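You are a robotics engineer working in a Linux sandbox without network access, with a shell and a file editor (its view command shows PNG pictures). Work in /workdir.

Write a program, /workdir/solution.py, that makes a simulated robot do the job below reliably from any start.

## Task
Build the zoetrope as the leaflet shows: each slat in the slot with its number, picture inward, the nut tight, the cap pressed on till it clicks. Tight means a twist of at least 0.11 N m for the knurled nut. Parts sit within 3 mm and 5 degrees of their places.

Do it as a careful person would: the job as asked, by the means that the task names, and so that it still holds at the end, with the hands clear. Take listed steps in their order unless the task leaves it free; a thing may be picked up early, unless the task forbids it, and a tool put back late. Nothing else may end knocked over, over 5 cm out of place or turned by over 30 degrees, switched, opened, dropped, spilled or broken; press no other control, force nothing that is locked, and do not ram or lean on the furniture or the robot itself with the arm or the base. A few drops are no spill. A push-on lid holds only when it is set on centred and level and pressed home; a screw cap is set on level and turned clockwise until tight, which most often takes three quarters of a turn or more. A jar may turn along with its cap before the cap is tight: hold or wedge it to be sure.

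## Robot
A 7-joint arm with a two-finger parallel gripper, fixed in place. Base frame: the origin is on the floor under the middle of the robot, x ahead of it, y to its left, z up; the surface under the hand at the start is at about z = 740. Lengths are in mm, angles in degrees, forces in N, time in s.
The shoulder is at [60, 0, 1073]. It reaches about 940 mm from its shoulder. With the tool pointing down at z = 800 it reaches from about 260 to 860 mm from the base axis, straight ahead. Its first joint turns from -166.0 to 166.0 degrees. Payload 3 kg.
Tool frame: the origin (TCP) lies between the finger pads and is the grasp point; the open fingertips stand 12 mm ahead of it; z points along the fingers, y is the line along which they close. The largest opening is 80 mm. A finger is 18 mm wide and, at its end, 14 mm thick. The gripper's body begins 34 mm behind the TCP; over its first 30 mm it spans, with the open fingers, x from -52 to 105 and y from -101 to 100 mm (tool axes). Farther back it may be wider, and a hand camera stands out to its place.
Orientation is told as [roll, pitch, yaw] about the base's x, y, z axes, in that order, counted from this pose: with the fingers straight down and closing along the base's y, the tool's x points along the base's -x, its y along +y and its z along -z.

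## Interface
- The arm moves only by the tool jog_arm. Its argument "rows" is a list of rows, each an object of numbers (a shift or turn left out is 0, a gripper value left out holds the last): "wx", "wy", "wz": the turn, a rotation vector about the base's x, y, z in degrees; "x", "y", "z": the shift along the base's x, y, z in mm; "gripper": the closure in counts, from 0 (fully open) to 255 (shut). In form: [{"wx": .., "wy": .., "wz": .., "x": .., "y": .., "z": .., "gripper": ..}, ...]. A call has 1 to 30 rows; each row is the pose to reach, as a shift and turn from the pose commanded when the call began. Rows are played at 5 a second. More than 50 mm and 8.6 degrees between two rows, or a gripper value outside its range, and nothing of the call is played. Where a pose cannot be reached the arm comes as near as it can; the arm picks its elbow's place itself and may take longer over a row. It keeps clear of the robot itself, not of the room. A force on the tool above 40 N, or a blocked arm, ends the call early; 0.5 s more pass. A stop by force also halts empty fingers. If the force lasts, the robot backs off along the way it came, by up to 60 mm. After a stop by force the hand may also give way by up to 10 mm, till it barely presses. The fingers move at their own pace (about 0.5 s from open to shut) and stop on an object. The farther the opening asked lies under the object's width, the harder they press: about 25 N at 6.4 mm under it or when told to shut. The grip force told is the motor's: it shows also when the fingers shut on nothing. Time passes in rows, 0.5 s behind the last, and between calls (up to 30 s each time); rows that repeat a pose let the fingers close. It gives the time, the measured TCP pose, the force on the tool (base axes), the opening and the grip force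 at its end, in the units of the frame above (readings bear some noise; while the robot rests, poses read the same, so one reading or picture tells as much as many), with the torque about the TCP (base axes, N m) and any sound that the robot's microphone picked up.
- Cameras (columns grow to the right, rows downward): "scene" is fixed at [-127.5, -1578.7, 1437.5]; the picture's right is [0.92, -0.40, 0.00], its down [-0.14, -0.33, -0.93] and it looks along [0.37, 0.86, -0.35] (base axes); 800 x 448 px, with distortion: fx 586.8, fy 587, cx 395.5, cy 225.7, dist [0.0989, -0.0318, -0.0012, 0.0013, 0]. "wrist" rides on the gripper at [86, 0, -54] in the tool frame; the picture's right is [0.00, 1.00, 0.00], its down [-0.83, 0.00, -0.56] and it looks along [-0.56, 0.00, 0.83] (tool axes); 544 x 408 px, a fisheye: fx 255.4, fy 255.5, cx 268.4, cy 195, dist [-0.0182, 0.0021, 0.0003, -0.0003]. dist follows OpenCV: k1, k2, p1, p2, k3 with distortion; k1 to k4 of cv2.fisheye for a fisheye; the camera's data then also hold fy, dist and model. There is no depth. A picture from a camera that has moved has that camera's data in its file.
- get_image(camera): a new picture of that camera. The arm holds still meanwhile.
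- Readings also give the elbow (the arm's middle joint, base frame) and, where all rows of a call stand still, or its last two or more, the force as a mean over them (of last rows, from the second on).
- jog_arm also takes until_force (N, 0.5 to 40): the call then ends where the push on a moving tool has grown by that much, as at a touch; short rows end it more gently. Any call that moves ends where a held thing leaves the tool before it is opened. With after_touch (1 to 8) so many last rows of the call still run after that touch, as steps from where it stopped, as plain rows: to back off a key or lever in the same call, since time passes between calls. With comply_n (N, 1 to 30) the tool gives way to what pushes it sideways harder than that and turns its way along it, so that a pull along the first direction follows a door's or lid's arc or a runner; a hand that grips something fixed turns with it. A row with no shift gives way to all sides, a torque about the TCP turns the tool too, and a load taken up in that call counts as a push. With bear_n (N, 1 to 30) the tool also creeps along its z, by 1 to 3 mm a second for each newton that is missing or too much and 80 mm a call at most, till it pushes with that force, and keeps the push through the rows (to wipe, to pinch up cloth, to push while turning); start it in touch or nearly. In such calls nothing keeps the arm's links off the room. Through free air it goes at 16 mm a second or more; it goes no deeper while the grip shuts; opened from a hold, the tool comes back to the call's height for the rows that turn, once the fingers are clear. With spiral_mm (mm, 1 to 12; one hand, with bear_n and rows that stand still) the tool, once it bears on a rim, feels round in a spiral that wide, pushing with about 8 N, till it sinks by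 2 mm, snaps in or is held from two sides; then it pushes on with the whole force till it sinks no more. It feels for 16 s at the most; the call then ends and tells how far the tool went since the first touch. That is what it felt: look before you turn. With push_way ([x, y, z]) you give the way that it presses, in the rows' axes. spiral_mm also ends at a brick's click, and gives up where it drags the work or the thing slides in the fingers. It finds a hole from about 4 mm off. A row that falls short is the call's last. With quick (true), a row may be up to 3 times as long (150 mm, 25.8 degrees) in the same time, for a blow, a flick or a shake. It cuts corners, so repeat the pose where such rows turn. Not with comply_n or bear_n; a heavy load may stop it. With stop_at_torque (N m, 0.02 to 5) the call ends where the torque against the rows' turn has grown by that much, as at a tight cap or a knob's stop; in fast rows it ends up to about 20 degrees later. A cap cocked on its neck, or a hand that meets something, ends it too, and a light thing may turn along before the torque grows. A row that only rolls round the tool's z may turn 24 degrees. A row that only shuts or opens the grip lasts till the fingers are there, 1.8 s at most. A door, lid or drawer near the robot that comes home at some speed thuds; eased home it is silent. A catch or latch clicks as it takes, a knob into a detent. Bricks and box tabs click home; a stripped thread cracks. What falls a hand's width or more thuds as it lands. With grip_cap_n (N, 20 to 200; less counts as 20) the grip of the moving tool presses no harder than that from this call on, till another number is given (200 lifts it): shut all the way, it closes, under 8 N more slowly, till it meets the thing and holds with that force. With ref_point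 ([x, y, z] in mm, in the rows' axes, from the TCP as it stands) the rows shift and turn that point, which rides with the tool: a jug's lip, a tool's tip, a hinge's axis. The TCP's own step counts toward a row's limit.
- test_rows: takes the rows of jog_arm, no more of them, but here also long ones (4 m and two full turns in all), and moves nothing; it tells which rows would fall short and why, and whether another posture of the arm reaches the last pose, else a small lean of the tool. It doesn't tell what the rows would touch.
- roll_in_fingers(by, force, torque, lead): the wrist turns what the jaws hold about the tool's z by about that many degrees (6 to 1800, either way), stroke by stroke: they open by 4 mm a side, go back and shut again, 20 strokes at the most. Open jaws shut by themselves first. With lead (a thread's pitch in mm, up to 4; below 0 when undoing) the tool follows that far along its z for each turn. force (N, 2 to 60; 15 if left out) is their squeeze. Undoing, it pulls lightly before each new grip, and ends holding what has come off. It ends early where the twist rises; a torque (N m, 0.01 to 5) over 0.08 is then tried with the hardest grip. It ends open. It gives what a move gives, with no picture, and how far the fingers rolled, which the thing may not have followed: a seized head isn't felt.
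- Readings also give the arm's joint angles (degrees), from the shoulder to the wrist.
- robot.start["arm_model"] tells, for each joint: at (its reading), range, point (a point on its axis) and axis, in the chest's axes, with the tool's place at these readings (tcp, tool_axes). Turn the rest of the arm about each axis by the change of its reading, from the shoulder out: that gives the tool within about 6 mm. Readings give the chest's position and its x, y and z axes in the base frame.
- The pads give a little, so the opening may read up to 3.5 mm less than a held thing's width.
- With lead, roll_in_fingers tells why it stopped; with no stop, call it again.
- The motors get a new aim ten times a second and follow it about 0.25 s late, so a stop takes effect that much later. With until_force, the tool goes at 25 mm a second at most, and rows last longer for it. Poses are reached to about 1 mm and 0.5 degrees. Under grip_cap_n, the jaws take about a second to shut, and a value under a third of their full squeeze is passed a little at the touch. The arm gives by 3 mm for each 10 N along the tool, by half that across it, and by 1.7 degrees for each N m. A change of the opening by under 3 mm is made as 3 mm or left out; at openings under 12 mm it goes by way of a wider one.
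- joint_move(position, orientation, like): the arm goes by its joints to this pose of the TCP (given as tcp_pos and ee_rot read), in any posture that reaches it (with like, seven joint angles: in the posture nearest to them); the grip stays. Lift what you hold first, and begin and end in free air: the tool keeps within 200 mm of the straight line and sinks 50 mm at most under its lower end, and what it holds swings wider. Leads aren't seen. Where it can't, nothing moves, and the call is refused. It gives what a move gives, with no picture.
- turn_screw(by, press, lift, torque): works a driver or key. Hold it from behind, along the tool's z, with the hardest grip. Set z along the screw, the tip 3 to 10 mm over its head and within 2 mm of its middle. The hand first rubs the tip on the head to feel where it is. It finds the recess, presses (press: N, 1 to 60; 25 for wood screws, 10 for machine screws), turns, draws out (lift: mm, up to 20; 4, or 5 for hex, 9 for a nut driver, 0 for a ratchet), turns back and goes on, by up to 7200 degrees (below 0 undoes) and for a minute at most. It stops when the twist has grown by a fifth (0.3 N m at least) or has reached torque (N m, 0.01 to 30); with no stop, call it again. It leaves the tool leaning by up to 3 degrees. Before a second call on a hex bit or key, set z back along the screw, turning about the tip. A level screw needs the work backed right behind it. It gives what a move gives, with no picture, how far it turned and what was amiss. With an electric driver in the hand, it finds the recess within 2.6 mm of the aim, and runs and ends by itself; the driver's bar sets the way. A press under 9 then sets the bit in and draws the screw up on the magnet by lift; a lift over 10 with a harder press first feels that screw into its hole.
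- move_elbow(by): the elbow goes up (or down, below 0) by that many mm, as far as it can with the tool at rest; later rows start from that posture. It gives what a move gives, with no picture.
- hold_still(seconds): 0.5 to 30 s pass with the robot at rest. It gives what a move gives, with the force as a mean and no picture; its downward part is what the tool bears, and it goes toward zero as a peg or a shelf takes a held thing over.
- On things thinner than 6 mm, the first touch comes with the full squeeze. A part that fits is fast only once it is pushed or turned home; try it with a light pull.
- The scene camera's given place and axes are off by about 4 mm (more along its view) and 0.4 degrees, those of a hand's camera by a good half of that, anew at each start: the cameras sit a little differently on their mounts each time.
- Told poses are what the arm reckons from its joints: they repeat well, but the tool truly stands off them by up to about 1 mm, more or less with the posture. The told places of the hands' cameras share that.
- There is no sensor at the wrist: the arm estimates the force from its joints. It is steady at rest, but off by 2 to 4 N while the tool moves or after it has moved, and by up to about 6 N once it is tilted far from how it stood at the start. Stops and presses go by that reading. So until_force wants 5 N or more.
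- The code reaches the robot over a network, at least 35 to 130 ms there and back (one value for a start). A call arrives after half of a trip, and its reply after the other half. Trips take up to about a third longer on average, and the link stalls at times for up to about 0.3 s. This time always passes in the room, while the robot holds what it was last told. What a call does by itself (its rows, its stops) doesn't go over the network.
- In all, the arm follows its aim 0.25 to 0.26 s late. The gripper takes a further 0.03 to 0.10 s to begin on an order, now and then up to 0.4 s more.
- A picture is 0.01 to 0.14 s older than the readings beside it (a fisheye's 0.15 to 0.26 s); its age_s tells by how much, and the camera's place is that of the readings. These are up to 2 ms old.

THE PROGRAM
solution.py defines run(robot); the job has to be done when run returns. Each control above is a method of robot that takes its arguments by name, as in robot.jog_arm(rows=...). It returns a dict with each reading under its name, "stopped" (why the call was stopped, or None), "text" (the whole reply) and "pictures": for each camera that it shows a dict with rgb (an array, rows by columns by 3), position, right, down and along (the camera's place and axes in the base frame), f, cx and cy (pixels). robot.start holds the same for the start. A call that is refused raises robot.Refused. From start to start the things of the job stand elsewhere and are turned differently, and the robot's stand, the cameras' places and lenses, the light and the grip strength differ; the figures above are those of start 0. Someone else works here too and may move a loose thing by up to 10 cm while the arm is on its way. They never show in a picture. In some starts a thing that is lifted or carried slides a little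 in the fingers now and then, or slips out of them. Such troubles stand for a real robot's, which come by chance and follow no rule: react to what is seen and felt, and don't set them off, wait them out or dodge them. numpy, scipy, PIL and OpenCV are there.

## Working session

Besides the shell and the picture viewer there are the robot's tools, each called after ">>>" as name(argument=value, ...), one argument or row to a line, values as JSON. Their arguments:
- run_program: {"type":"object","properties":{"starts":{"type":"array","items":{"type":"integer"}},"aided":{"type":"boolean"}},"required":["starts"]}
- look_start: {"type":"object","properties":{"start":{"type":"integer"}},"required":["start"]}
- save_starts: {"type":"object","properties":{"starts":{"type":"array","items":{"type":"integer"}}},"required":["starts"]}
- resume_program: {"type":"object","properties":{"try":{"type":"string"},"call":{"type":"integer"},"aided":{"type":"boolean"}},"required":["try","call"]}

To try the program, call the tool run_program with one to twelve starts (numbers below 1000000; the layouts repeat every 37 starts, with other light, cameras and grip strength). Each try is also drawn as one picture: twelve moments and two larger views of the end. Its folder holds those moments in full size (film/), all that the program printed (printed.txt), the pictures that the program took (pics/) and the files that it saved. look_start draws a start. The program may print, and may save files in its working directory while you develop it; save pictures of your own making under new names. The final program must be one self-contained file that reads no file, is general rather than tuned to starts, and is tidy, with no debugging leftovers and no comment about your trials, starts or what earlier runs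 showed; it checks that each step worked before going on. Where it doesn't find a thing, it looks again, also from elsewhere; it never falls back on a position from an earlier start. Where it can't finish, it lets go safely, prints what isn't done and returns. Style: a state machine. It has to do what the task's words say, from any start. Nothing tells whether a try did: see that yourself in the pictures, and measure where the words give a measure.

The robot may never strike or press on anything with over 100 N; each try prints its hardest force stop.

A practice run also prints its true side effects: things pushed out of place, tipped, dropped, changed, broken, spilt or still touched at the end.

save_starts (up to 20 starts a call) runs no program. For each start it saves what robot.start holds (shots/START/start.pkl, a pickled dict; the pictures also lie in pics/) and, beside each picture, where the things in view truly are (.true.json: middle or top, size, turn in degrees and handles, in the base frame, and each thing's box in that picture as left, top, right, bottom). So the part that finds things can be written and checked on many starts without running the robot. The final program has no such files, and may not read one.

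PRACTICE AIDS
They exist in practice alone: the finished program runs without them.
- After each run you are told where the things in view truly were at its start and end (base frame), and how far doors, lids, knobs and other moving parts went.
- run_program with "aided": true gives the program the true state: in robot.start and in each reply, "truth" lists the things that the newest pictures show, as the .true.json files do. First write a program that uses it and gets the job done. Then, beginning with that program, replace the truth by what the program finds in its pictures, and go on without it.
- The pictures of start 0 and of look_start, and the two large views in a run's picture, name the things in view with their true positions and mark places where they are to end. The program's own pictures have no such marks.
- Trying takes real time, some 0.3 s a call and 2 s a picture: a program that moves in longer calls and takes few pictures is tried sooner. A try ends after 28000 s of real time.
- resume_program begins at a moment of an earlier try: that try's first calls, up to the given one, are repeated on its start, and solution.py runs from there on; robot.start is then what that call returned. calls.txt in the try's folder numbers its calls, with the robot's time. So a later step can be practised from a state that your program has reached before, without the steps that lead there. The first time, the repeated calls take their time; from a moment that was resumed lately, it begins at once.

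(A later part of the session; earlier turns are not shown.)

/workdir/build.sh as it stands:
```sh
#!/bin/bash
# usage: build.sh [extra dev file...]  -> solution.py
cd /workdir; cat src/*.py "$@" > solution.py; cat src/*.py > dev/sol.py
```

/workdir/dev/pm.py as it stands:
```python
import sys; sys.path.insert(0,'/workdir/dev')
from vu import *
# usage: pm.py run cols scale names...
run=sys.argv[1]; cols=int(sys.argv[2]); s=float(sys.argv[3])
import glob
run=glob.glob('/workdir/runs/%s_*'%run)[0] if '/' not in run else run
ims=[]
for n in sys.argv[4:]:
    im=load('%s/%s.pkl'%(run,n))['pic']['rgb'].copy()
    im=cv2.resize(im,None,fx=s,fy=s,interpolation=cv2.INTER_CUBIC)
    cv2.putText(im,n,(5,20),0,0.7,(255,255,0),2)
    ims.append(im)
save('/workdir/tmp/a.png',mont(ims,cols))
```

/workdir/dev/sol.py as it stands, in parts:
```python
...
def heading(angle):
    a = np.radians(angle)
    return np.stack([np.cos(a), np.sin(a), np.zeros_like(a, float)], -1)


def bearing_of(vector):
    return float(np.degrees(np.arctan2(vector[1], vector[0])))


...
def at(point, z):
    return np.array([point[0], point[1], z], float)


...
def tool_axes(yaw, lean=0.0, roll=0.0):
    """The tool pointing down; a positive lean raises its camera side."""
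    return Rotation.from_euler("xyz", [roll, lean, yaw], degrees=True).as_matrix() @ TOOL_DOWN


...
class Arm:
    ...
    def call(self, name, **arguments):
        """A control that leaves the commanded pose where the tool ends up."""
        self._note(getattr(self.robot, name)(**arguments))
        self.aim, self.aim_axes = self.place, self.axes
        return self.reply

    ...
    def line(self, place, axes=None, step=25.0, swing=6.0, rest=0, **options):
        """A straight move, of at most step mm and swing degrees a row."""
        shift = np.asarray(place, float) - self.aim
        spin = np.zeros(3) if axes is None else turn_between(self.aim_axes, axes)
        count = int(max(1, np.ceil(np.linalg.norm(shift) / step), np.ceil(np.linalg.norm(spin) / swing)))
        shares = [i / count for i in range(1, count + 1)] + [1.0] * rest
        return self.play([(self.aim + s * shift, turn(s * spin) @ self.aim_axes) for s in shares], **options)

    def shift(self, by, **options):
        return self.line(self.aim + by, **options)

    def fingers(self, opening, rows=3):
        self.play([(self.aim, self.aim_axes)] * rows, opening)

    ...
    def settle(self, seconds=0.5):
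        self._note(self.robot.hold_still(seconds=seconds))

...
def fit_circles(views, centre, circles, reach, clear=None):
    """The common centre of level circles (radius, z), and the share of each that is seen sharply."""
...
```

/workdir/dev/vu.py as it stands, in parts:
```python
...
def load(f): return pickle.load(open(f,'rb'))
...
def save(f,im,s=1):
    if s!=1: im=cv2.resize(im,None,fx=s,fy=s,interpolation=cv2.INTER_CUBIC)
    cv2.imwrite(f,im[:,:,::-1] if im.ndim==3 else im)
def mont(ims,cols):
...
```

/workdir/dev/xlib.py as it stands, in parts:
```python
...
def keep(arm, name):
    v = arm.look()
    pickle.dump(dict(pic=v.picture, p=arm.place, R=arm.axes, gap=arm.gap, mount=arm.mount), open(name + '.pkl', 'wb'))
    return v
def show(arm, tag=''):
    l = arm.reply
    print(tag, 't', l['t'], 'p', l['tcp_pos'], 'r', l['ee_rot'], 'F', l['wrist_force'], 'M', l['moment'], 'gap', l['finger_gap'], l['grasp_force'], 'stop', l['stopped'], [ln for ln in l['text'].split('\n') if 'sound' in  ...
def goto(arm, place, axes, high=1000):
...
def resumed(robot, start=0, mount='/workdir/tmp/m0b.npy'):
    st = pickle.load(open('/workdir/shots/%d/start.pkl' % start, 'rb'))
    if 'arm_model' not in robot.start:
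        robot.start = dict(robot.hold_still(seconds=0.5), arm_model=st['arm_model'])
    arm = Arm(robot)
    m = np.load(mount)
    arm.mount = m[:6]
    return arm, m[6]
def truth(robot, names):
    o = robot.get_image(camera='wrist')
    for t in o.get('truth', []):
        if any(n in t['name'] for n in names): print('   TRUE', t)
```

View /workdir/tmp/a.png

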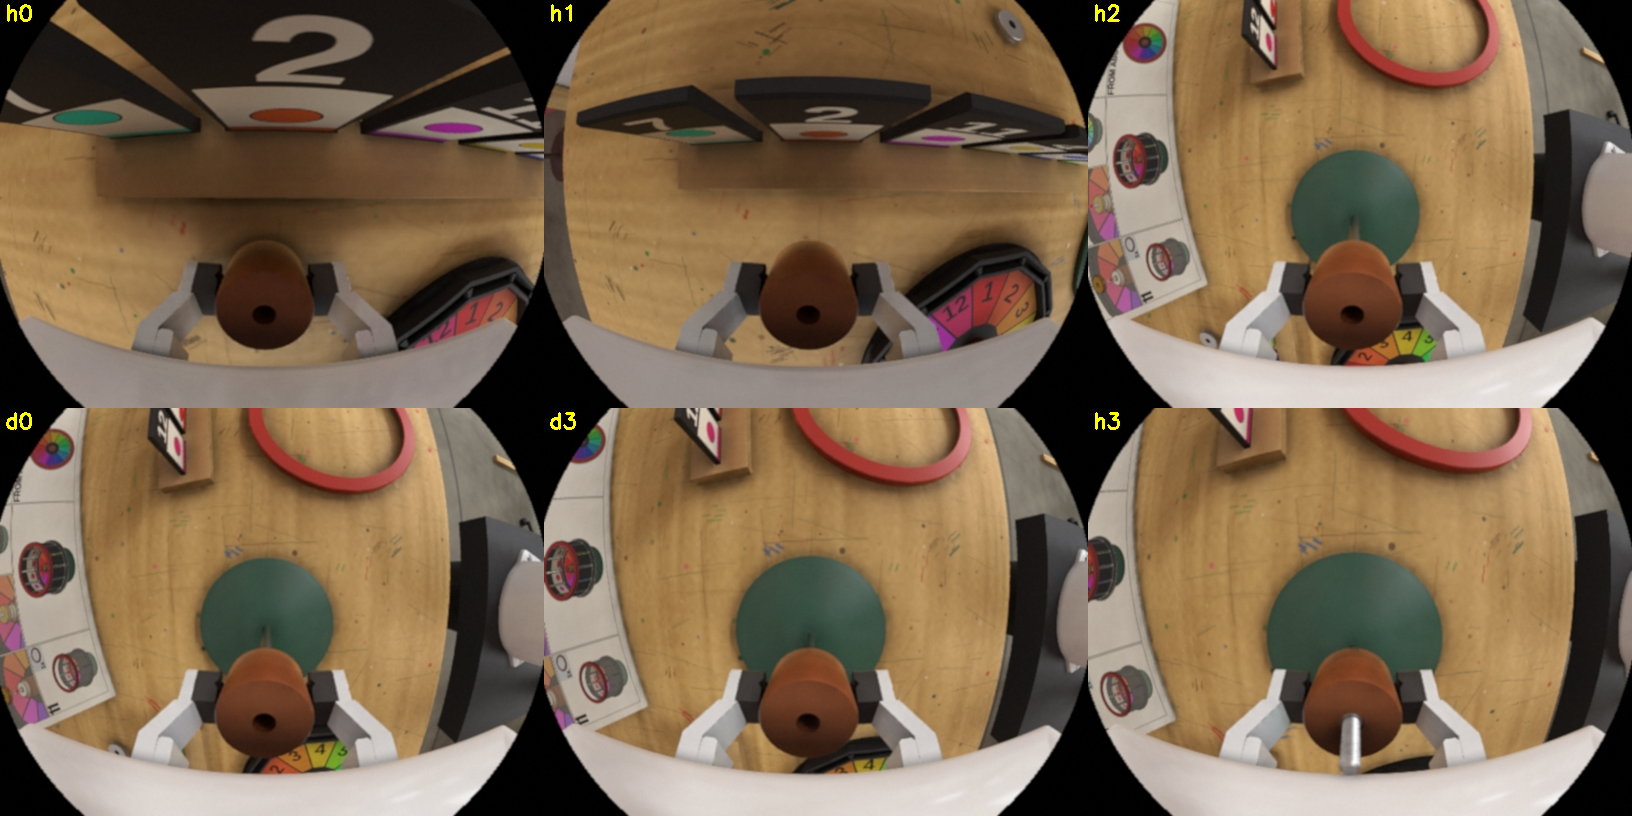

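```bash
cd /workdir && tail -4 runs/016_start0/calls.txt && cat > dev/x3.py <<'EOF'
foot = np.array([462.2, 12.3, 0])
def lower(arm, z, tag, f=12):
    arm.line(at(foot, z), step=5, until_force=f); show(arm, tag)
    arm.settle(); show(arm, tag + ' rest')
def pick(arm, table, guess, R, circles, tcp_z, width, tag, xoff=0, high=960):
    goto(arm, at(guess, table + 110), R, high)
    v = keep(arm, tag + 'a')
    c, s, g = fit_circles([v], guess, circles, 3); print(tag, c, s, g)
    arm.line(at(c, table + tcp_z + 45), opening=width + 20)
    v = keep(arm, tag + 'b')
    c, s, g = fit_circles([v], c, circles, 2); print(tag, c, s, g)
    off = heading(bearing_of(R[:, 0])) * xoff
    arm.line(at(c, table + tcp_z) - off, step=15, rest=2)
    arm.fingers(0, 4); show(arm, tag + ' shut')
    keep(arm, tag + 'c')
    arm.shift([0, 0, 40], step=15)
    keep(arm, tag + 'd'); show(arm, tag + ' up')
def run(robot):
    global foot
    arm, table = resumed(robot)
    table = 739.5
    lower(arm, 760, 'col')
    keep(arm, 'c0')
    arm.fingers(52); show(arm, 'open')
    arm.line(at(foot, 900)); keep(arm, 'c1')
    truth(robot, ['column'])
    pick(arm, table, [677, 202], tool_axes(180, 28), [(15, table + 10), (4, table + 10)], 16, 30, 'b', 0)
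    R = tool_axes(90, 28)
    goto(arm, at(foot, 877 + 16 + 10), R, 960); keep(arm, 'b1')
    lower(arm, 780, 'bear'); keep(arm, 'b2')
    arm.fingers(46); arm.line(at(foot, 900)); keep(arm, 'b3')
    truth(robot, ['bearing'])
    pick(arm, table, [396, 229], tool_axes(120, 28), [(16, table + 34), (4.15, table + 34)], 27, 32, 'd', 0)
    goto(arm, at(foot, 877 + 27 + 10), R, 960); keep(arm, 'd1')
    lower(arm, 800, 'disk'); keep(arm, 'd2')
    arm.fingers(48); arm.line(at(foot, 920)); keep(arm, 'd3')
    truth(robot, ['disk'])
    show(arm)
EOF
./build.sh dev/xlib.py dev/x3.py
```

```text
83 99.2 s jog_arm
84 100.3 s hold_still
85 100.4 s get_image
86 100.6 s get_image
```

>>> resume_program(
  try="runs/016_start0",
  call=84,
  aided=true,
)

```text
start 0: the program ran to its end; ended at 167 s after 67 calls; force stops 1, the hardest at 40 N; side effects: none; picture: runs/017_start0/film.png
truly, at the start (base frame, mm): iron foot middle [463.0, 12.0, 809.0], turned 15.0 degrees; wooden column middle [498.0, 369.0, 758.0], turned -89.0 degrees; thrust bearing middle [677.0, 202.0, 745.0], turned 76.0 degrees; slotted drum disk middle [396.0, 229.0, 757.0], turned -88.0 degrees; nylon collar middle [635.0, -464.0, 744.0], turned -85.0 degrees; picture slat middle [554.0, -214.0, 794.0], turned -84.0 degrees; picture slat middle [565.0, 363.0, 794.0], turned -90.0 degrees; picture slat middle [564.0, -317.0, 794.0], turned -84.0 degrees; picture slat middle [565.0, 259.0, 794.0], turned -90.0 degrees; picture slat middle [565.0, 155.0, 794.0], turned -90.0 degrees; picture slat middle [575.0, -421.0, 794.0], turned -84.0 degrees; picture slat middle [565.0, 415.0, 794.0], turned -90.0 degrees; picture slat middle [559.0, -266.0, 794.0], turned -84.0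 degrees; picture slat middle [565.0, 207.0, 794.0], turned -90.0 degrees; picture slat middle [570.0, -369.0, 794.0], turned -84.0 degrees; picture slat middle [565.0, 311.0, 794.0], turned -90.0 degrees
truly, at the end (base frame, mm): iron foot middle [462.0, 12.0, 809.0], turned 15.0 degrees; thrust bearing middle [680.0, 203.0, 745.0], turned 79.0 degrees; slotted drum disk middle [463.0, 12.0, 815.0], turned -118.0 degrees; nylon collar middle [635.0, -464.0, 744.0], turned -85.0 degrees; picture slat middle [554.0, -214.0, 794.0], turned -84.0 degrees; picture slat middle [565.0, 363.0, 794.0], turned -90.0 degrees; picture slat middle [564.0, -317.0, 794.0], turned -84.0 degrees; picture slat middle [565.0, 259.0, 794.0], turned -90.0 degrees; picture slat middle [565.0, 155.0, 794.0], turned -90.0 degrees; picture slat middle [575.0, -421.0, 794.0], turned -84.0 degrees; picture slat middle [565.0, 415.0, 794.0], turned -90.0 degrees; picture slat middle [559.0, -266.0, 794.0], turned -84.0 degrees; picture slat middle [565.0, 207.0, 794.0], turned -90.0 degrees; picture slat middle [570.0, -369.0, 794.0], turned -84.0 degrees; picture slat middle [565.0, 311.0, 794.0], turned -90.0 degrees; picture slat middle [548.0, -162.0, 794.0], turned -84.0 degrees
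ong as the tool got []
col rest t 102.5 p [462.5, 12.0, 838.3] r [0.0, 28.2, 90.0] F [-1.2, -0.4, -0.9] M [0.1, -0.21, -0.12] gap 35.9 25.0 stop None []
open t 105.2 p [462.5, 11.9, 838.5] r [0.0, 28.2, 90.0] F [-1.5, -0.6, -1.6] M [-0.02, -0.41, -0.02] gap 52.0 0.1 stop None []
   TRUE {'name': 'wooden column', 'centre': [462.0, 12.0, 780.0], 'size': [36.0, 36.0, 36.0], 'yaw': -180.0, 'tilt': 0, 'foot_top_z': [762.0, 798.0]}
b [676.59 202.29] [np.float64(0.6333333333333333), np.float64(1.0)] [-0.02 -0.3 ]
b [676.27 202.19] [np.float64(0.6833333333333333), np.float64(1.0)] [ 0.09 -0.09]
b shut t 119.7 p [676.4, 202.2, 755.0] r [-0.1, 27.9, 180.0] F [-0.7, -0.5, 0.5] M [0.07, -0.23, 0.06] gap 28.6 24.8 stop None []
b up t 123.3 p [676.3, 202.4, 795.5] r [0.0, 27.9, 180.0] F [-0.1, 0.6, -2.6] M [-0.21, -0.13, -0.11] gap 28.6 24.7 stop None []
bear t 130.8 p [462.2, 12.8, 892.1] r [-0.1, 28.1, 90.0] F [-1.0, 0.6, -0.1] M [-0.01, -0.12, 0.04] gap 0.0 19.1 stop stopped in row 4: the force on the tool passed its limit at 40 N (the readings are from after the stop); the commanded pose is now the measured one []
bear rest t 131.9 p [462.1, 12.8, 892.1] r [-0.1, 28.1, 90.0] F [-1.1, 0.6, -0.1] M [-0.01, -0.13, 0.03] gap 0.0 19.8 stop None []
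   TRUE {'name': 'thrust bearing', 'centre': [680.0, 203.0, 745.0], 'size': [30.0, 30.0, 10.0], 'yaw': 79.0, 'tilt': 0, 'foot_top_z': [740.0, 750.0]}
d [396.06 228.99] [np.float64(0.984375), np.float64(1.0)] [-0.08 -0.24]
d [395.86 228.67] [np.float64(0.828125), np.float64(0.9583333333333334)] [-0.08 -0.12]
d shut t 147.8 p [395.8, 228.2, 766.6] r [0.0, 28.1, 119.9] F [-1.4, 0.6, -0.7] M [-0.08, 0.11, -0.06] gap 32.0 25.2 stop None []
d up t 151.3 p [396.2, 228.5, 806.7] r [0.1, 28.1, 120.0] F [-0.3, -0.3, -4.7] M [-0.21, 0.0, -0.12] gap 32.0 24.5 stop None []
disk t 160.9 p [462.5, 12.5, 838.4] r [0.0, 27.9, 90.2] F [-1.7, 0.6, -2.7] M [-0.18, -0.38, -0.05] gap 32.0 24.6 stop stopped in row 18: the force on the tool changed by as much as was asked; the commanded pose now lies on the row's line, as far along as the tool got []
disk rest t 162.0 p [462.6, 12.5, 838.4] r [0.0, 28.0, 90.2] F [-2.0, 1.4, -2.3] M [-0.2, -0.37, -0.03] gap 32.0 24.9 stop None []
   TRUE {'name': 'slotted drum disk', 'centre': [463.0, 12.0, 815.0], 'size': [201.0, 201.0, 34.0], 'yaw': -118.0, 'tilt': 0, 'foot_top_z': [798.0, 832.0]}
 t 167.2 p [461.2, 12.1, 919.9] r [0.0, 28.0, 90.2] F [-0.8, 0.7, -1.4] M [0.08, -0.13, -0.23] gap 48.1 0.1 stop None []
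```

```bash
cd /workdir && python3 dev/pm.py 017 3 1.0 bb bc bd dc d2 d3; head -3 runs/017_start0/printed.txt
```

```text
col t 101.4 p [462.6, 12.0, 838.3] r [0.0, 28.3, 90.0] F [-1.1, -0.3, -0.4] M [0.01, -0.14, -0.14] gap 35.9 25.2 stop stopped in row 2: the force on the tool changed by as much as was asked; the commanded pose now lies on the row's line, as far along as the tool got []
col rest t 102.5 p [462.5, 12.0, 838.3] r [0.0, 28.2, 90.0] F [-1.2, -0.4, -0.9] M [0.1, -0.21, -0.12] gap 35.9 25.0 stop None []
open t 105.2 p [462.5, 11.9, 838.5] r [0.0, 28.2, 90.0] F [-1.5, -0.6, -1.6] M [-0.02, -0.41, -0.02] gap 52.0 0.1 stop None []
```

View /workdir/tmp/a.png

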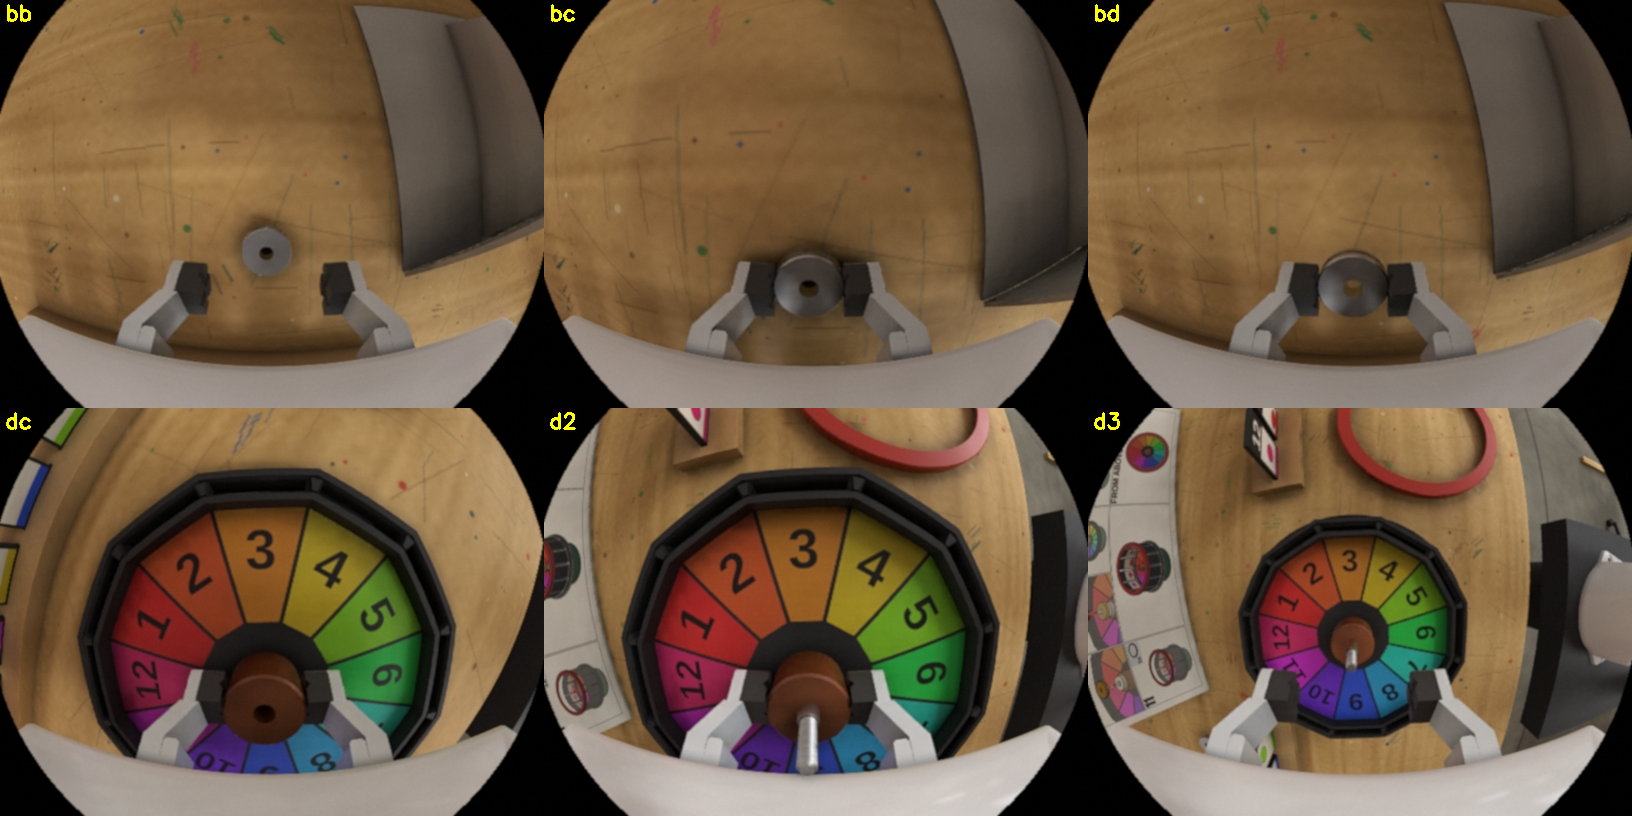

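```bash
cd /workdir && python3 - <<'EOF'
import sys; sys.path.insert(0,'dev')
from vu import *
ims=[]
for r,n in [('017_start0','bb'),('017_start0','bc'),('017_start0','bd'),('005_start0','g100'),('005_start0','g200'),('005_start0','g255')]:
    im=load('runs/%s/%s.pkl'%(r,n))['pic']['rgb'][225:345,165:365].astype(float)
    im=(255*(im/255)**0.6).astype(np.uint8)
    ims.append(cv2.resize(im,None,fx=4,fy=4,interpolation=cv2.INTER_CUBIC))
save('tmp/a.png',mont(ims,2))
EOF
```

```text
(no output)
```

View /workdir/tmp/a.png

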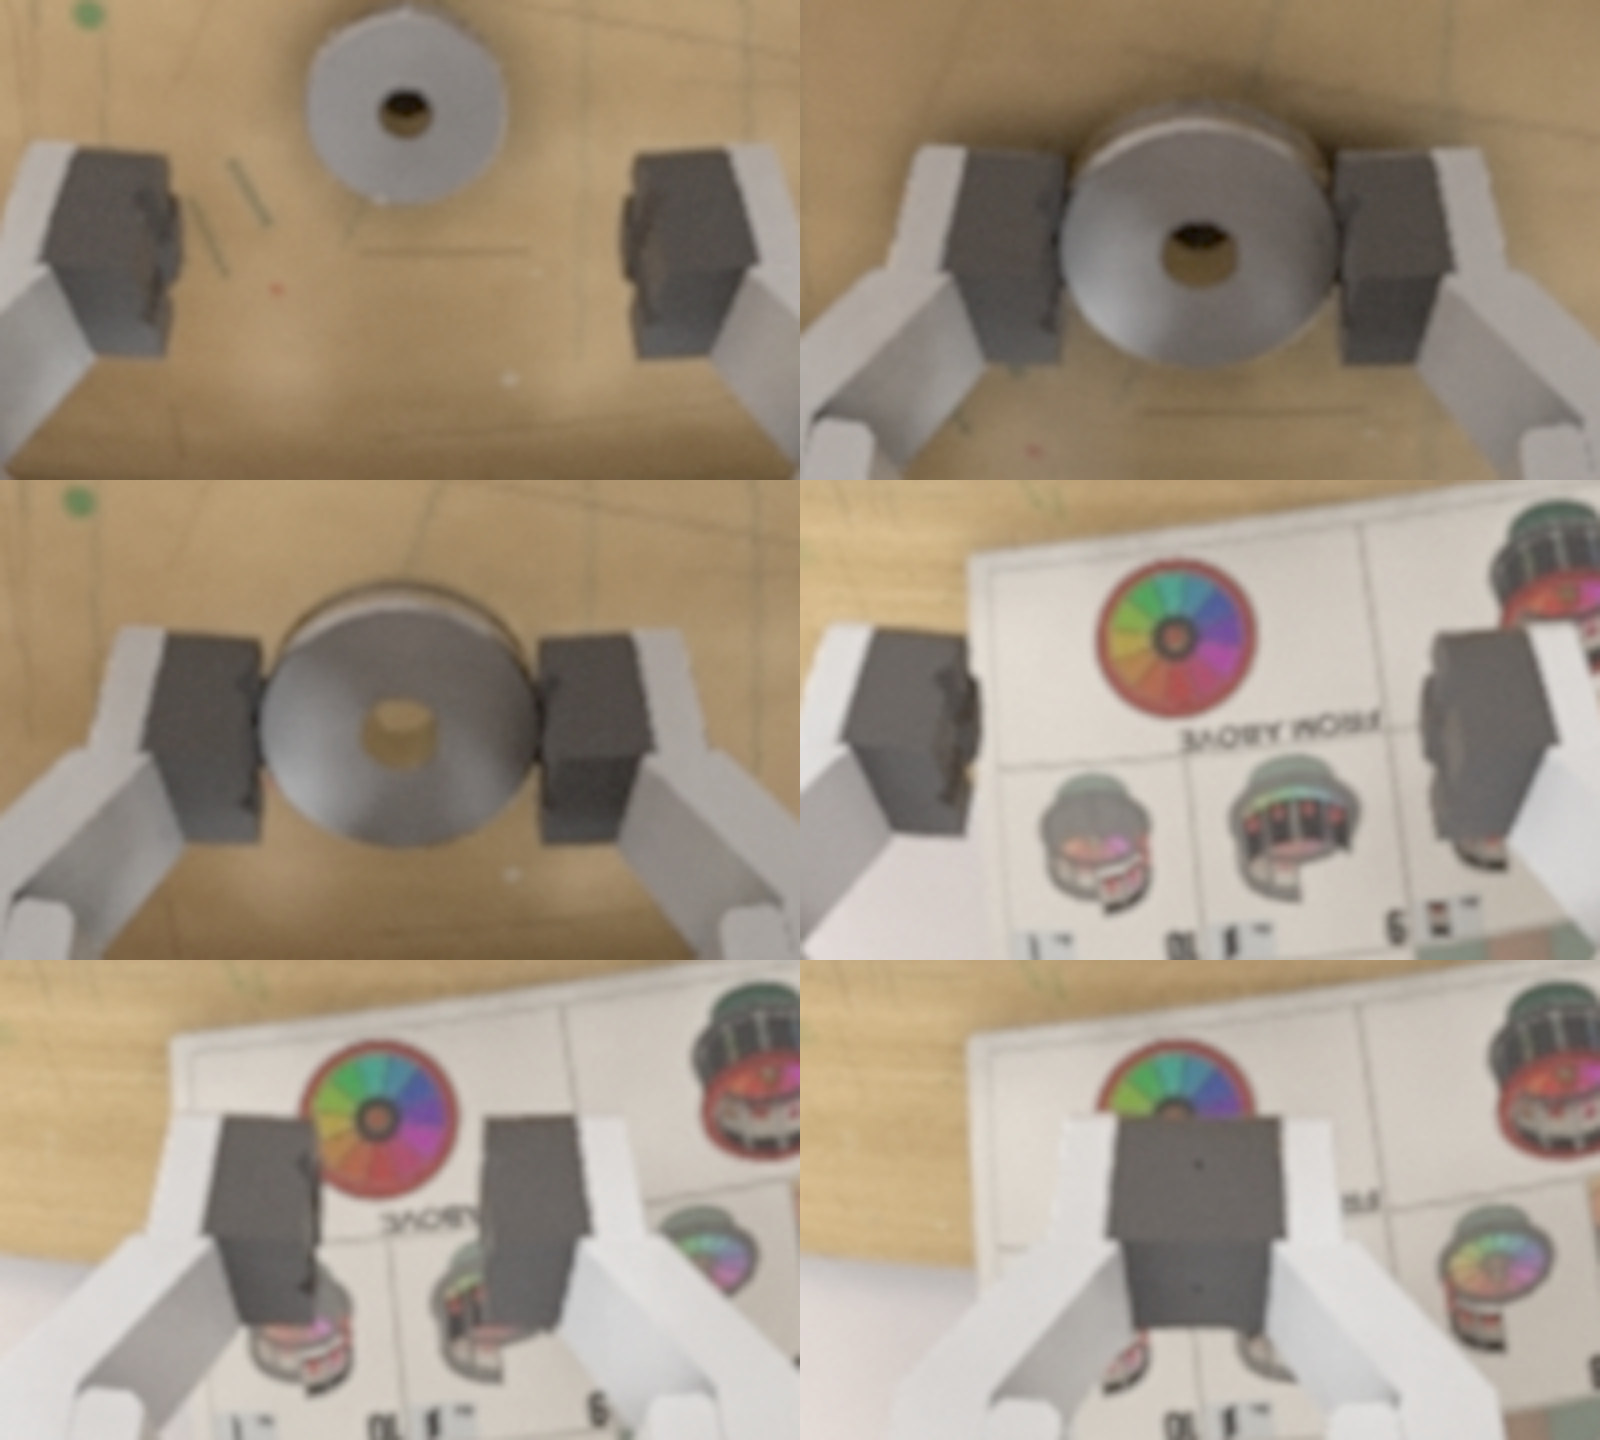

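```bash
cd /workdir && sed -n 84,100p runs/017_start0/calls.txt && cat > dev/x4.py <<'EOF'
foot = np.array([462.3, 12.3, 0])
def lower(arm, z, tag, f=12, step=4):
    arm.line(at(foot, z), step=step, until_force=f); show(arm, tag)
    arm.settle(); show(arm, tag + ' rest')
def pick(arm, table, guess, R, circles, tcp_z, width, tag, xoff=0, high=960):
    goto(arm, at(guess, table + 130), R, high)
    v = keep(arm, tag + 'a')
    c, s, g = fit_circles([v], guess, circles, 3); print(tag, c, s, g)
    arm.line(at(c, table + tcp_z + 25), opening=width + 20)
    v = keep(arm, tag + 'b')
    c, s, g = fit_circles([v], c, circles, 2); print(tag, c, s, g)
    off = heading(bearing_of(R[:, 0])) * xoff
    arm.line(at(c, table + tcp_z) - off, step=15, rest=2)
    arm.fingers(0, 4); show(arm, tag + ' shut')
    keep(arm, tag + 'c')
    arm.shift([0, 0, 40], step=15)
    keep(arm, tag + 'd'); show(arm, tag + ' up')
EOF
cat > dev/x4r.py <<'EOF'
def run(robot):
    arm, table = resumed(robot)
    table = 739.5
    R = tool_axes(90, 0)
    pick(arm, table, [677, 202], tool_axes(180, 0), [(15, table + 10), (4, table + 10)], 13.5, 30, 'b', 0)
    goto(arm, at(foot, 877 + 13.5 + 6), R, 960); keep(arm, 'b1'); show(arm, 'over')
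    lower(arm, 846, 'bear'); keep(arm, 'b2')
    arm.fingers(46); arm.line(at(foot, 900)); keep(arm, 'b3')
    truth(robot, ['bearing'])
    pick(arm, table, [396, 229], tool_axes(120, 0), [(16, table + 34), (4.15, table + 34)], 30, 32, 'd', 0)
    goto(arm, at(foot, 877 + 30 + 6), R, 960); keep(arm, 'd1')
    lower(arm, 845, 'disk'); keep(arm, 'd2')
    arm.fingers(48); arm.line(at(foot, 920)); keep(arm, 'd3')
    truth(robot, ['disk'])
    pick(arm, table, [635, -464], tool_axes(96, 0), [(12, table + 9), (4, table + 9)], 13.5, 24, 'c', 0)
    goto(arm, at(foot, 877 + 13.5 + 6), R, 960); keep(arm, 'c1'); show(arm, 'over')
    lower(arm, 850, 'collar'); keep(arm, 'c2')
    arm.fingers(40); arm.line(at(foot, 900)); keep(arm, 'c3')
    truth(robot, ['collar'])
    pick(arm, table, [401, -428], tool_axes(0, 0), [(14, table + 14), (3.1, table + 14)], 13.5, 28, 'n', 0)
    goto(arm, at(foot, 877 + 13.5 + 6), R, 960); keep(arm, 'n1'); show(arm, 'over')
    lower(arm, 860, 'nut', 8, 2); keep(arm, 'n2')
    truth(robot, ['nut'])
    show(arm)
EOF
./build.sh dev/xlib.py dev/x4.py dev/x4r.py
```

```text
84 100.3 s hold_still
85 101.4 s jog_arm
86 102.5 s hold_still
87 103.6 s hold_still
88 103.7 s get_image
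89 105.2 s jog_arm
90 106.4 s jog_arm
91 107.5 s hold_still
92 107.6 s get_image
93 107.7 s get_image
94 108.7 s jog_arm
95 111.4 s joint_move
96 112.6 s jog_arm
97 113.7 s hold_still
98 113.8 s get_image
99 115.0 s jog_arm
100 116.1 s hold_still
```

>>> resume_program(
  try="runs/017_start0",
  call=91,
  aided=true,
)

```text
start 0: the program ran to its end; ended at 228 s after 112 calls; force stops 1, the hardest at 40 N; side effects: zoetrope foot is still touched; picture: runs/018_start0/film.png
truly, at the start (base frame, mm): iron foot middle [463.0, 12.0, 809.0], turned 15.0 degrees; wooden column middle [498.0, 369.0, 758.0], turned -89.0 degrees; thrust bearing middle [677.0, 202.0, 745.0], turned 76.0 degrees; slotted drum disk middle [396.0, 229.0, 757.0], turned -88.0 degrees; nylon collar middle [635.0, -464.0, 744.0], turned -85.0 degrees; picture slat middle [554.0, -214.0, 794.0], turned -84.0 degrees; picture slat middle [565.0, 363.0, 794.0], turned -90.0 degrees; picture slat middle [564.0, -317.0, 794.0], turned -84.0 degrees; picture slat middle [565.0, 259.0, 794.0], turned -90.0 degrees; picture slat middle [565.0, 155.0, 794.0], turned -90.0 degrees; picture slat middle [575.0, -421.0, 794.0], turned -84.0 degrees; picture slat middle [565.0, 415.0, 794.0], turned -90.0 degrees; picture slat middle [559.0, -266.0, 794.0], turned -84.0 degrees; picture slat middle [565.0, 207.0, 794.0], turned -90.0 degrees; picture slat middle [570.0, -369.0, 794.0], turned -84.0 degrees; picture slat middle [565.0, 311.0, 794.0], turned -90.0 degrees
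truly, at the end (base frame, mm): iron foot middle [462.0, 13.0, 809.0], turned 15.0 degrees; wooden column middle [462.0, 13.0, 780.0], turned -180.0 degrees; slotted drum disk middle [462.0, 13.0, 825.0], turned -118.0 degrees; nylon collar middle [462.0, 12.0, 846.0], turned -91.0 degrees; picture slat middle [554.0, -214.0, 794.0], turned -84.0 degrees; picture slat middle [565.0, 363.0, 794.0], turned -90.0 degrees; picture slat middle [564.0, -317.0, 794.0], turned -84.0 degrees; picture slat middle [565.0, 259.0, 794.0], turned -90.0 degrees; picture slat middle [565.0, 155.0, 794.0], turned -90.0 degrees; picture slat middle [575.0, -421.0, 794.0], turned -84.0 degrees; picture slat middle [565.0, 415.0, 794.0], turned -90.0 degrees; picture slat middle [559.0, -266.0, 794.0], turned -84.0 degrees; picture slat middle [565.0, 207.0, 794.0], turned -90.0 degrees; picture slat middle [570.0, -369.0, 794.0], turned -84.0 degrees; picture slat middle [565.0, 311.0, 794.0], turned -90.0 degrees; picture slat middle [548.0, -162.0, 794.0], turned -84.0 degrees
 31.7 25.0 stop None []
   TRUE {'name': 'slotted drum disk', 'centre': [462.0, 13.0, 825.0], 'size': [201.0, 201.0, 34.0], 'yaw': -118.0, 'tilt': 0, 'foot_top_z': [808.0, 842.0]}
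c [ 633.98 -464.68] [np.float64(0.9583333333333334), np.float64(0.9166666666666666)] [-0.04 -0.19]
c [ 634.07 -464.68] [np.float64(0.9555555555555556), np.float64(1.0)] [-0.07 -0.03]
c shut t 181.4 p [633.9, -464.6, 752.7] r [0.2, -0.2, 96.1] F [-0.7, 1.8, 0.2] M [-0.27, -0.13, 0.0] gap 23.1 25.0 stop None []
c up t 184.9 p [634.2, -464.4, 793.0] r [0.0, 0.0, 96.1] F [-0.5, 1.8, -0.5] M [-0.23, -0.17, 0.13] gap 23.1 25.4 stop None []
over t 191.8 p [462.3, 12.2, 896.6] r [0.0, 0.1, 90.1] F [0.0, 0.5, -0.7] M [-0.14, -0.12, -0.1] gap 23.1 24.8 stop None []
collar t 195.1 p [462.7, 12.1, 854.4] r [0.0, 0.1, 90.1] F [0.1, 1.1, -0.4] M [-0.03, -0.14, 0.16] gap 23.1 25.0 stop stopped in row 12: the force on the tool changed by as much as was asked; the commanded pose now lies on the row's line, as far along as the tool got []
collar rest t 196.2 p [462.7, 12.1, 854.5] r [0.0, 0.1, 90.1] F [-0.1, 1.1, -0.6] M [-0.06, -0.15, 0.15] gap 23.1 24.8 stop None []
   TRUE {'name': 'nylon collar', 'centre': [462.0, 12.0, 846.0], 'size': [24.0, 24.0, 9.0], 'yaw': -91.0, 'tilt': 0, 'foot_top_z': [842.0, 851.0]}
n [ 400.07 -427.97] [np.float64(0.6785714285714286), np.float64(1.0)] [ 0.17 -0.15]
n [ 400.   -427.73] [np.float64(0.24528301886792453), np.float64(1.0)] [ 0.03 -0.07]
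n shut t 212.3 p [399.8, -427.7, 752.5] r [0.1, 0.1, 0.0] F [0.0, 1.3, 0.1] M [-0.25, -0.02, 0.03] gap 27.0 25.3 stop None []
n up t 215.8 p [399.7, -427.6, 792.7] r [0.0, 0.0, 0.0] F [-0.4, 1.2, -0.6] M [-0.03, -0.09, -0.02] gap 0.0 18.7 stop None []
over t 223.4 p [462.7, 11.7, 896.7] r [0.0, -0.2, 90.0] F [-1.0, 1.2, 0.2] M [-0.31, -0.07, 0.14] gap 0.0 18.7 stop None []
nut t 225.4 p [463.0, 11.6, 889.8] r [0.0, -0.2, 90.0] F [-0.1, 0.6, 1.1] M [-0.2, -0.29, 0.0] gap 0.0 19.0 stop stopped in row 7: the force on the tool changed by as much as was asked; the commanded pose now lies on the row's line, as far along as the tool got []
nut rest t 226.6 p [462.9, 11.6, 889.8] r [0.0, -0.2, 90.0] F [-0.2, 0.7, 0.8] M [-0.22, -0.31, -0.01] gap 0.0 19.2 stop None []
   TRUE {'name': 'knurled nut', 'centre': [401.0, -427.0, 747.0], 'size': [28.0, 28.0, 14.0], 'yaw': 76.0, 'tilt': 0, 'foot_top_z': [740.0, 754.0]}
 t 227.7 p [462.9, 11.6, 889.8] r [0.0, -0.2, 90.0] F [-0.2, 0.7, 0.7] M [-0.23, -0.29, -0.01] gap 0.0 19.6 stop None []
```

```bash
cd /workdir && cut -c1-200 runs/018_start0/printed.txt | head -22; python3 dev/pm.py 018 3 1.0 bc bd cc cd nb nc nd c3 b3
```

```text
b [676.88 201.9 ] [np.float64(0.9833333333333333), np.float64(0.625)] [-0.19  0.01]
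b [676.8  201.83] [np.float64(1.0), np.float64(1.0)] [-0.35 -0.15]
b shut t 119.8 p [677.0, 202.5, 758.9] r [0.7, 0.3, 180.0] F [-0.7, 0.7, -1.0] M [-0.23, -0.05, 0.03] gap 28.6 24.4 stop None []
b up t 123.3 p [676.9, 202.7, 799.0] r [0.7, 0.3, 180.0] F [0.3, 0.7, -1.6] M [-0.19, 0.03, -0.02] gap 28.6 25.3 stop None []
over t 129.5 p [462.2, 12.2, 896.5] r [0.1, 0.1, 90.1] F [-1.5, 1.0, -0.2] M [-0.19, -0.06, 0.18] gap 28.6 25.2 stop None []
bear t 132.8 p [462.6, 12.1, 846.2] r [0.1, 0.2, 90.2] F [-0.5, 0.4, 0.4] M [-0.4, -0.14, -0.04] gap 28.6 24.9 stop None []
bear rest t 133.9 p [462.6, 12.0, 846.3] r [0.1, 0.2, 90.1] F [-0.5, 0.4, 0.4] M [-0.39, -0.14, -0.04] gap 28.6 24.8 stop None []
   TRUE {'name': 'thrust bearing', 'centre': [463.0, 12.0, 803.0], 'size': [30.0, 30.0, 10.0], 'yaw': -13.0, 'tilt': 0, 'foot_top_z': [798.0, 808.0]}
d [395.85 228.21] [np.float64(0.96875), np.float64(0.5416666666666666)] [-0.22 -0.06]
d [396.59 227.75] [np.float64(0.8928571428571429), np.float64(0.2916666666666667)] [-0.27 -0.01]
d shut t 150.0 p [396.2, 227.8, 769.1] r [0.0, 0.1, 120.1] F [-1.3, 1.0, 1.1] M [-0.03, -0.5, 0.12] gap 31.7 25.5 stop None []
d up t 153.6 p [396.2, 227.5, 809.9] r [0.1, 0.0, 120.1] F [-0.2, -0.2, -3.1] M [-0.16, 0.0, -0.14] gap 31.7 25.1 stop None []
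disk t 163.2 p [462.4, 11.8, 845.5] r [0.0, 0.0, 90.2] F [1.4, -1.1, -1.1] M [-0.21, -0.4, 0.05] gap 31.7 25.3 stop None []
disk rest t 164.3 p [462.4, 11.8, 845.5] r [0.0, 0.0, 90.2] F [1.0, -1.1, -0.6] M [-0.22, -0.45, 0.05] gap 31.7 25.0 stop None []
   TRUE {'name': 'slotted drum disk', 'centre': [462.0, 13.0, 825.0], 'size': [201.0, 201.0, 34.0], 'yaw': -118.0, 'tilt': 0, 'foot_top_z': [808.0, 842.0]}
c [ 633.98 -464.68] [np.float64(0.9583333333333334), np.float64(0.9166666666666666)] [-0.04 -0.19]
c [ 634.07 -464.68] [np.float64(0.9555555555555556), np.float64(1.0)] [-0.07 -0.03]
c shut t 181.4 p [633.9, -464.6, 752.7] r [0.2, -0.2, 96.1] F [-0.7, 1.8, 0.2] M [-0.27, -0.13, 0.0] gap 23.1 25.0 stop None []
c up t 184.9 p [634.2, -464.4, 793.0] r [0.0, 0.0, 96.1] F [-0.5, 1.8, -0.5] M [-0.23, -0.17, 0.13] gap 23.1 25.4 stop None []
over t 191.8 p [462.3, 12.2, 896.6] r [0.0, 0.1, 90.1] F [0.0, 0.5, -0.7] M [-0.14, -0.12, -0.1] gap 23.1 24.8 stop None []
collar t 195.1 p [462.7, 12.1, 854.4] r [0.0, 0.1, 90.1] F [0.1, 1.1, -0.4] M [-0.03, -0.14, 0.16] gap 23.1 25.0 stop stopped in row 12: the force on the tool changed by as much as was asked; the comm
collar rest t 196.2 p [462.7, 12.1, 854.5] r [0.0, 0.1, 90.1] F [-0.1, 1.1, -0.6] M [-0.06, -0.15, 0.15] gap 23.1 24.8 stop None []
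```

View /workdir/tmp/a.png

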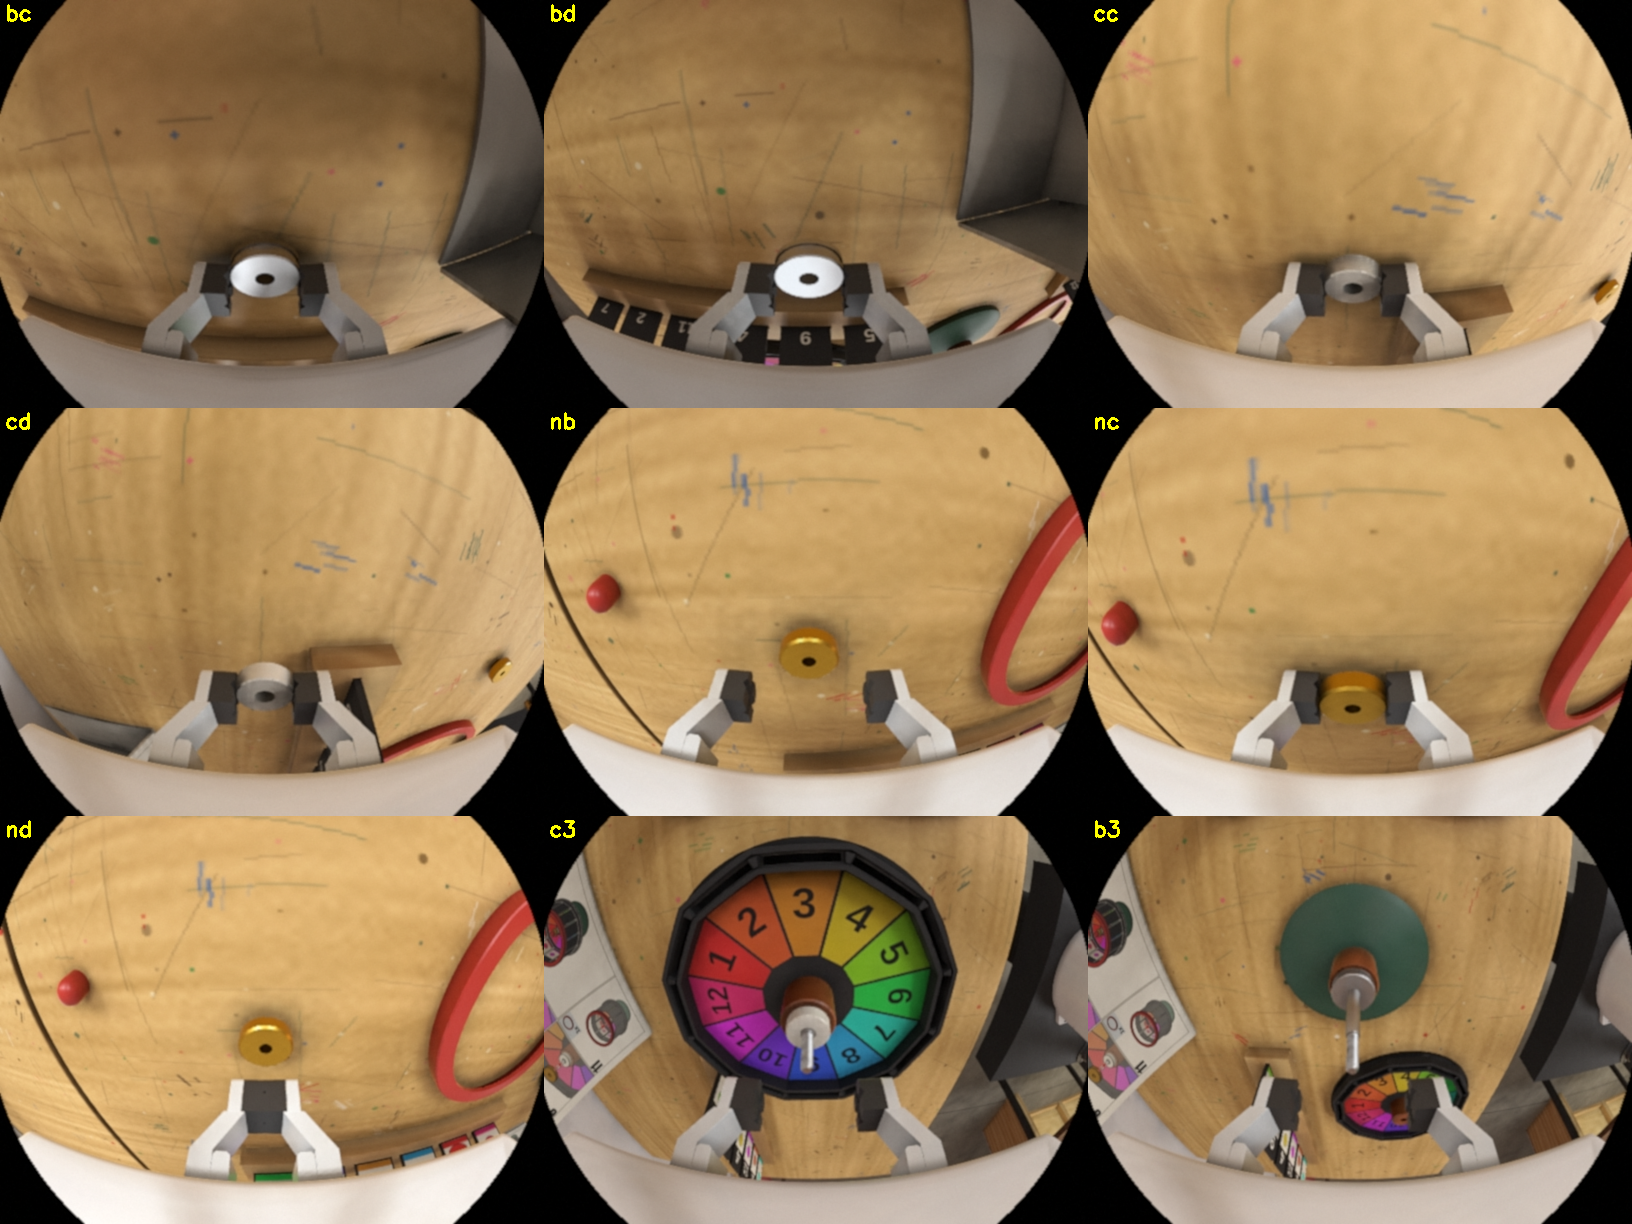

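```bash
cd /workdir && tail -3 runs/018_start0/calls.txt && cat > dev/x5.py <<'EOF'
def run(robot):
    arm, table = resumed(robot)
    table = 739.5
    R = tool_axes(90, 0)
    arm.shift([0,0,30], opening=80)
    pick(arm, table, [400, -427], tool_axes(0, 0), [(14, table + 14), (3.1, table + 14)], 13.5, 28, 'n', 0)
    print(arm.reply['text'])
    goto(arm, at(foot, 877 + 13.5 + 6), R, 960); keep(arm, 'n1'); show(arm, 'over')
    lower(arm, 860, 'nut', 8, 2); keep(arm, 'n2')
    truth(robot, ['nut'])
    show(arm)
    arm.settle()
    for k in range(3):
        r = arm.call('roll_in_fingers', by=720, force=15, torque=0.16, lead=1.0)
        print(r['text'])
        keep(arm, 'r%d' % k)
        truth(robot, ['nut', 'foot', 'disk'])
EOF
./build.sh dev/xlib.py dev/x4.py dev/x5.py
```

```text
201 227.7 s hold_still
202 227.8 s get_image
203 227.9 s get_image
```

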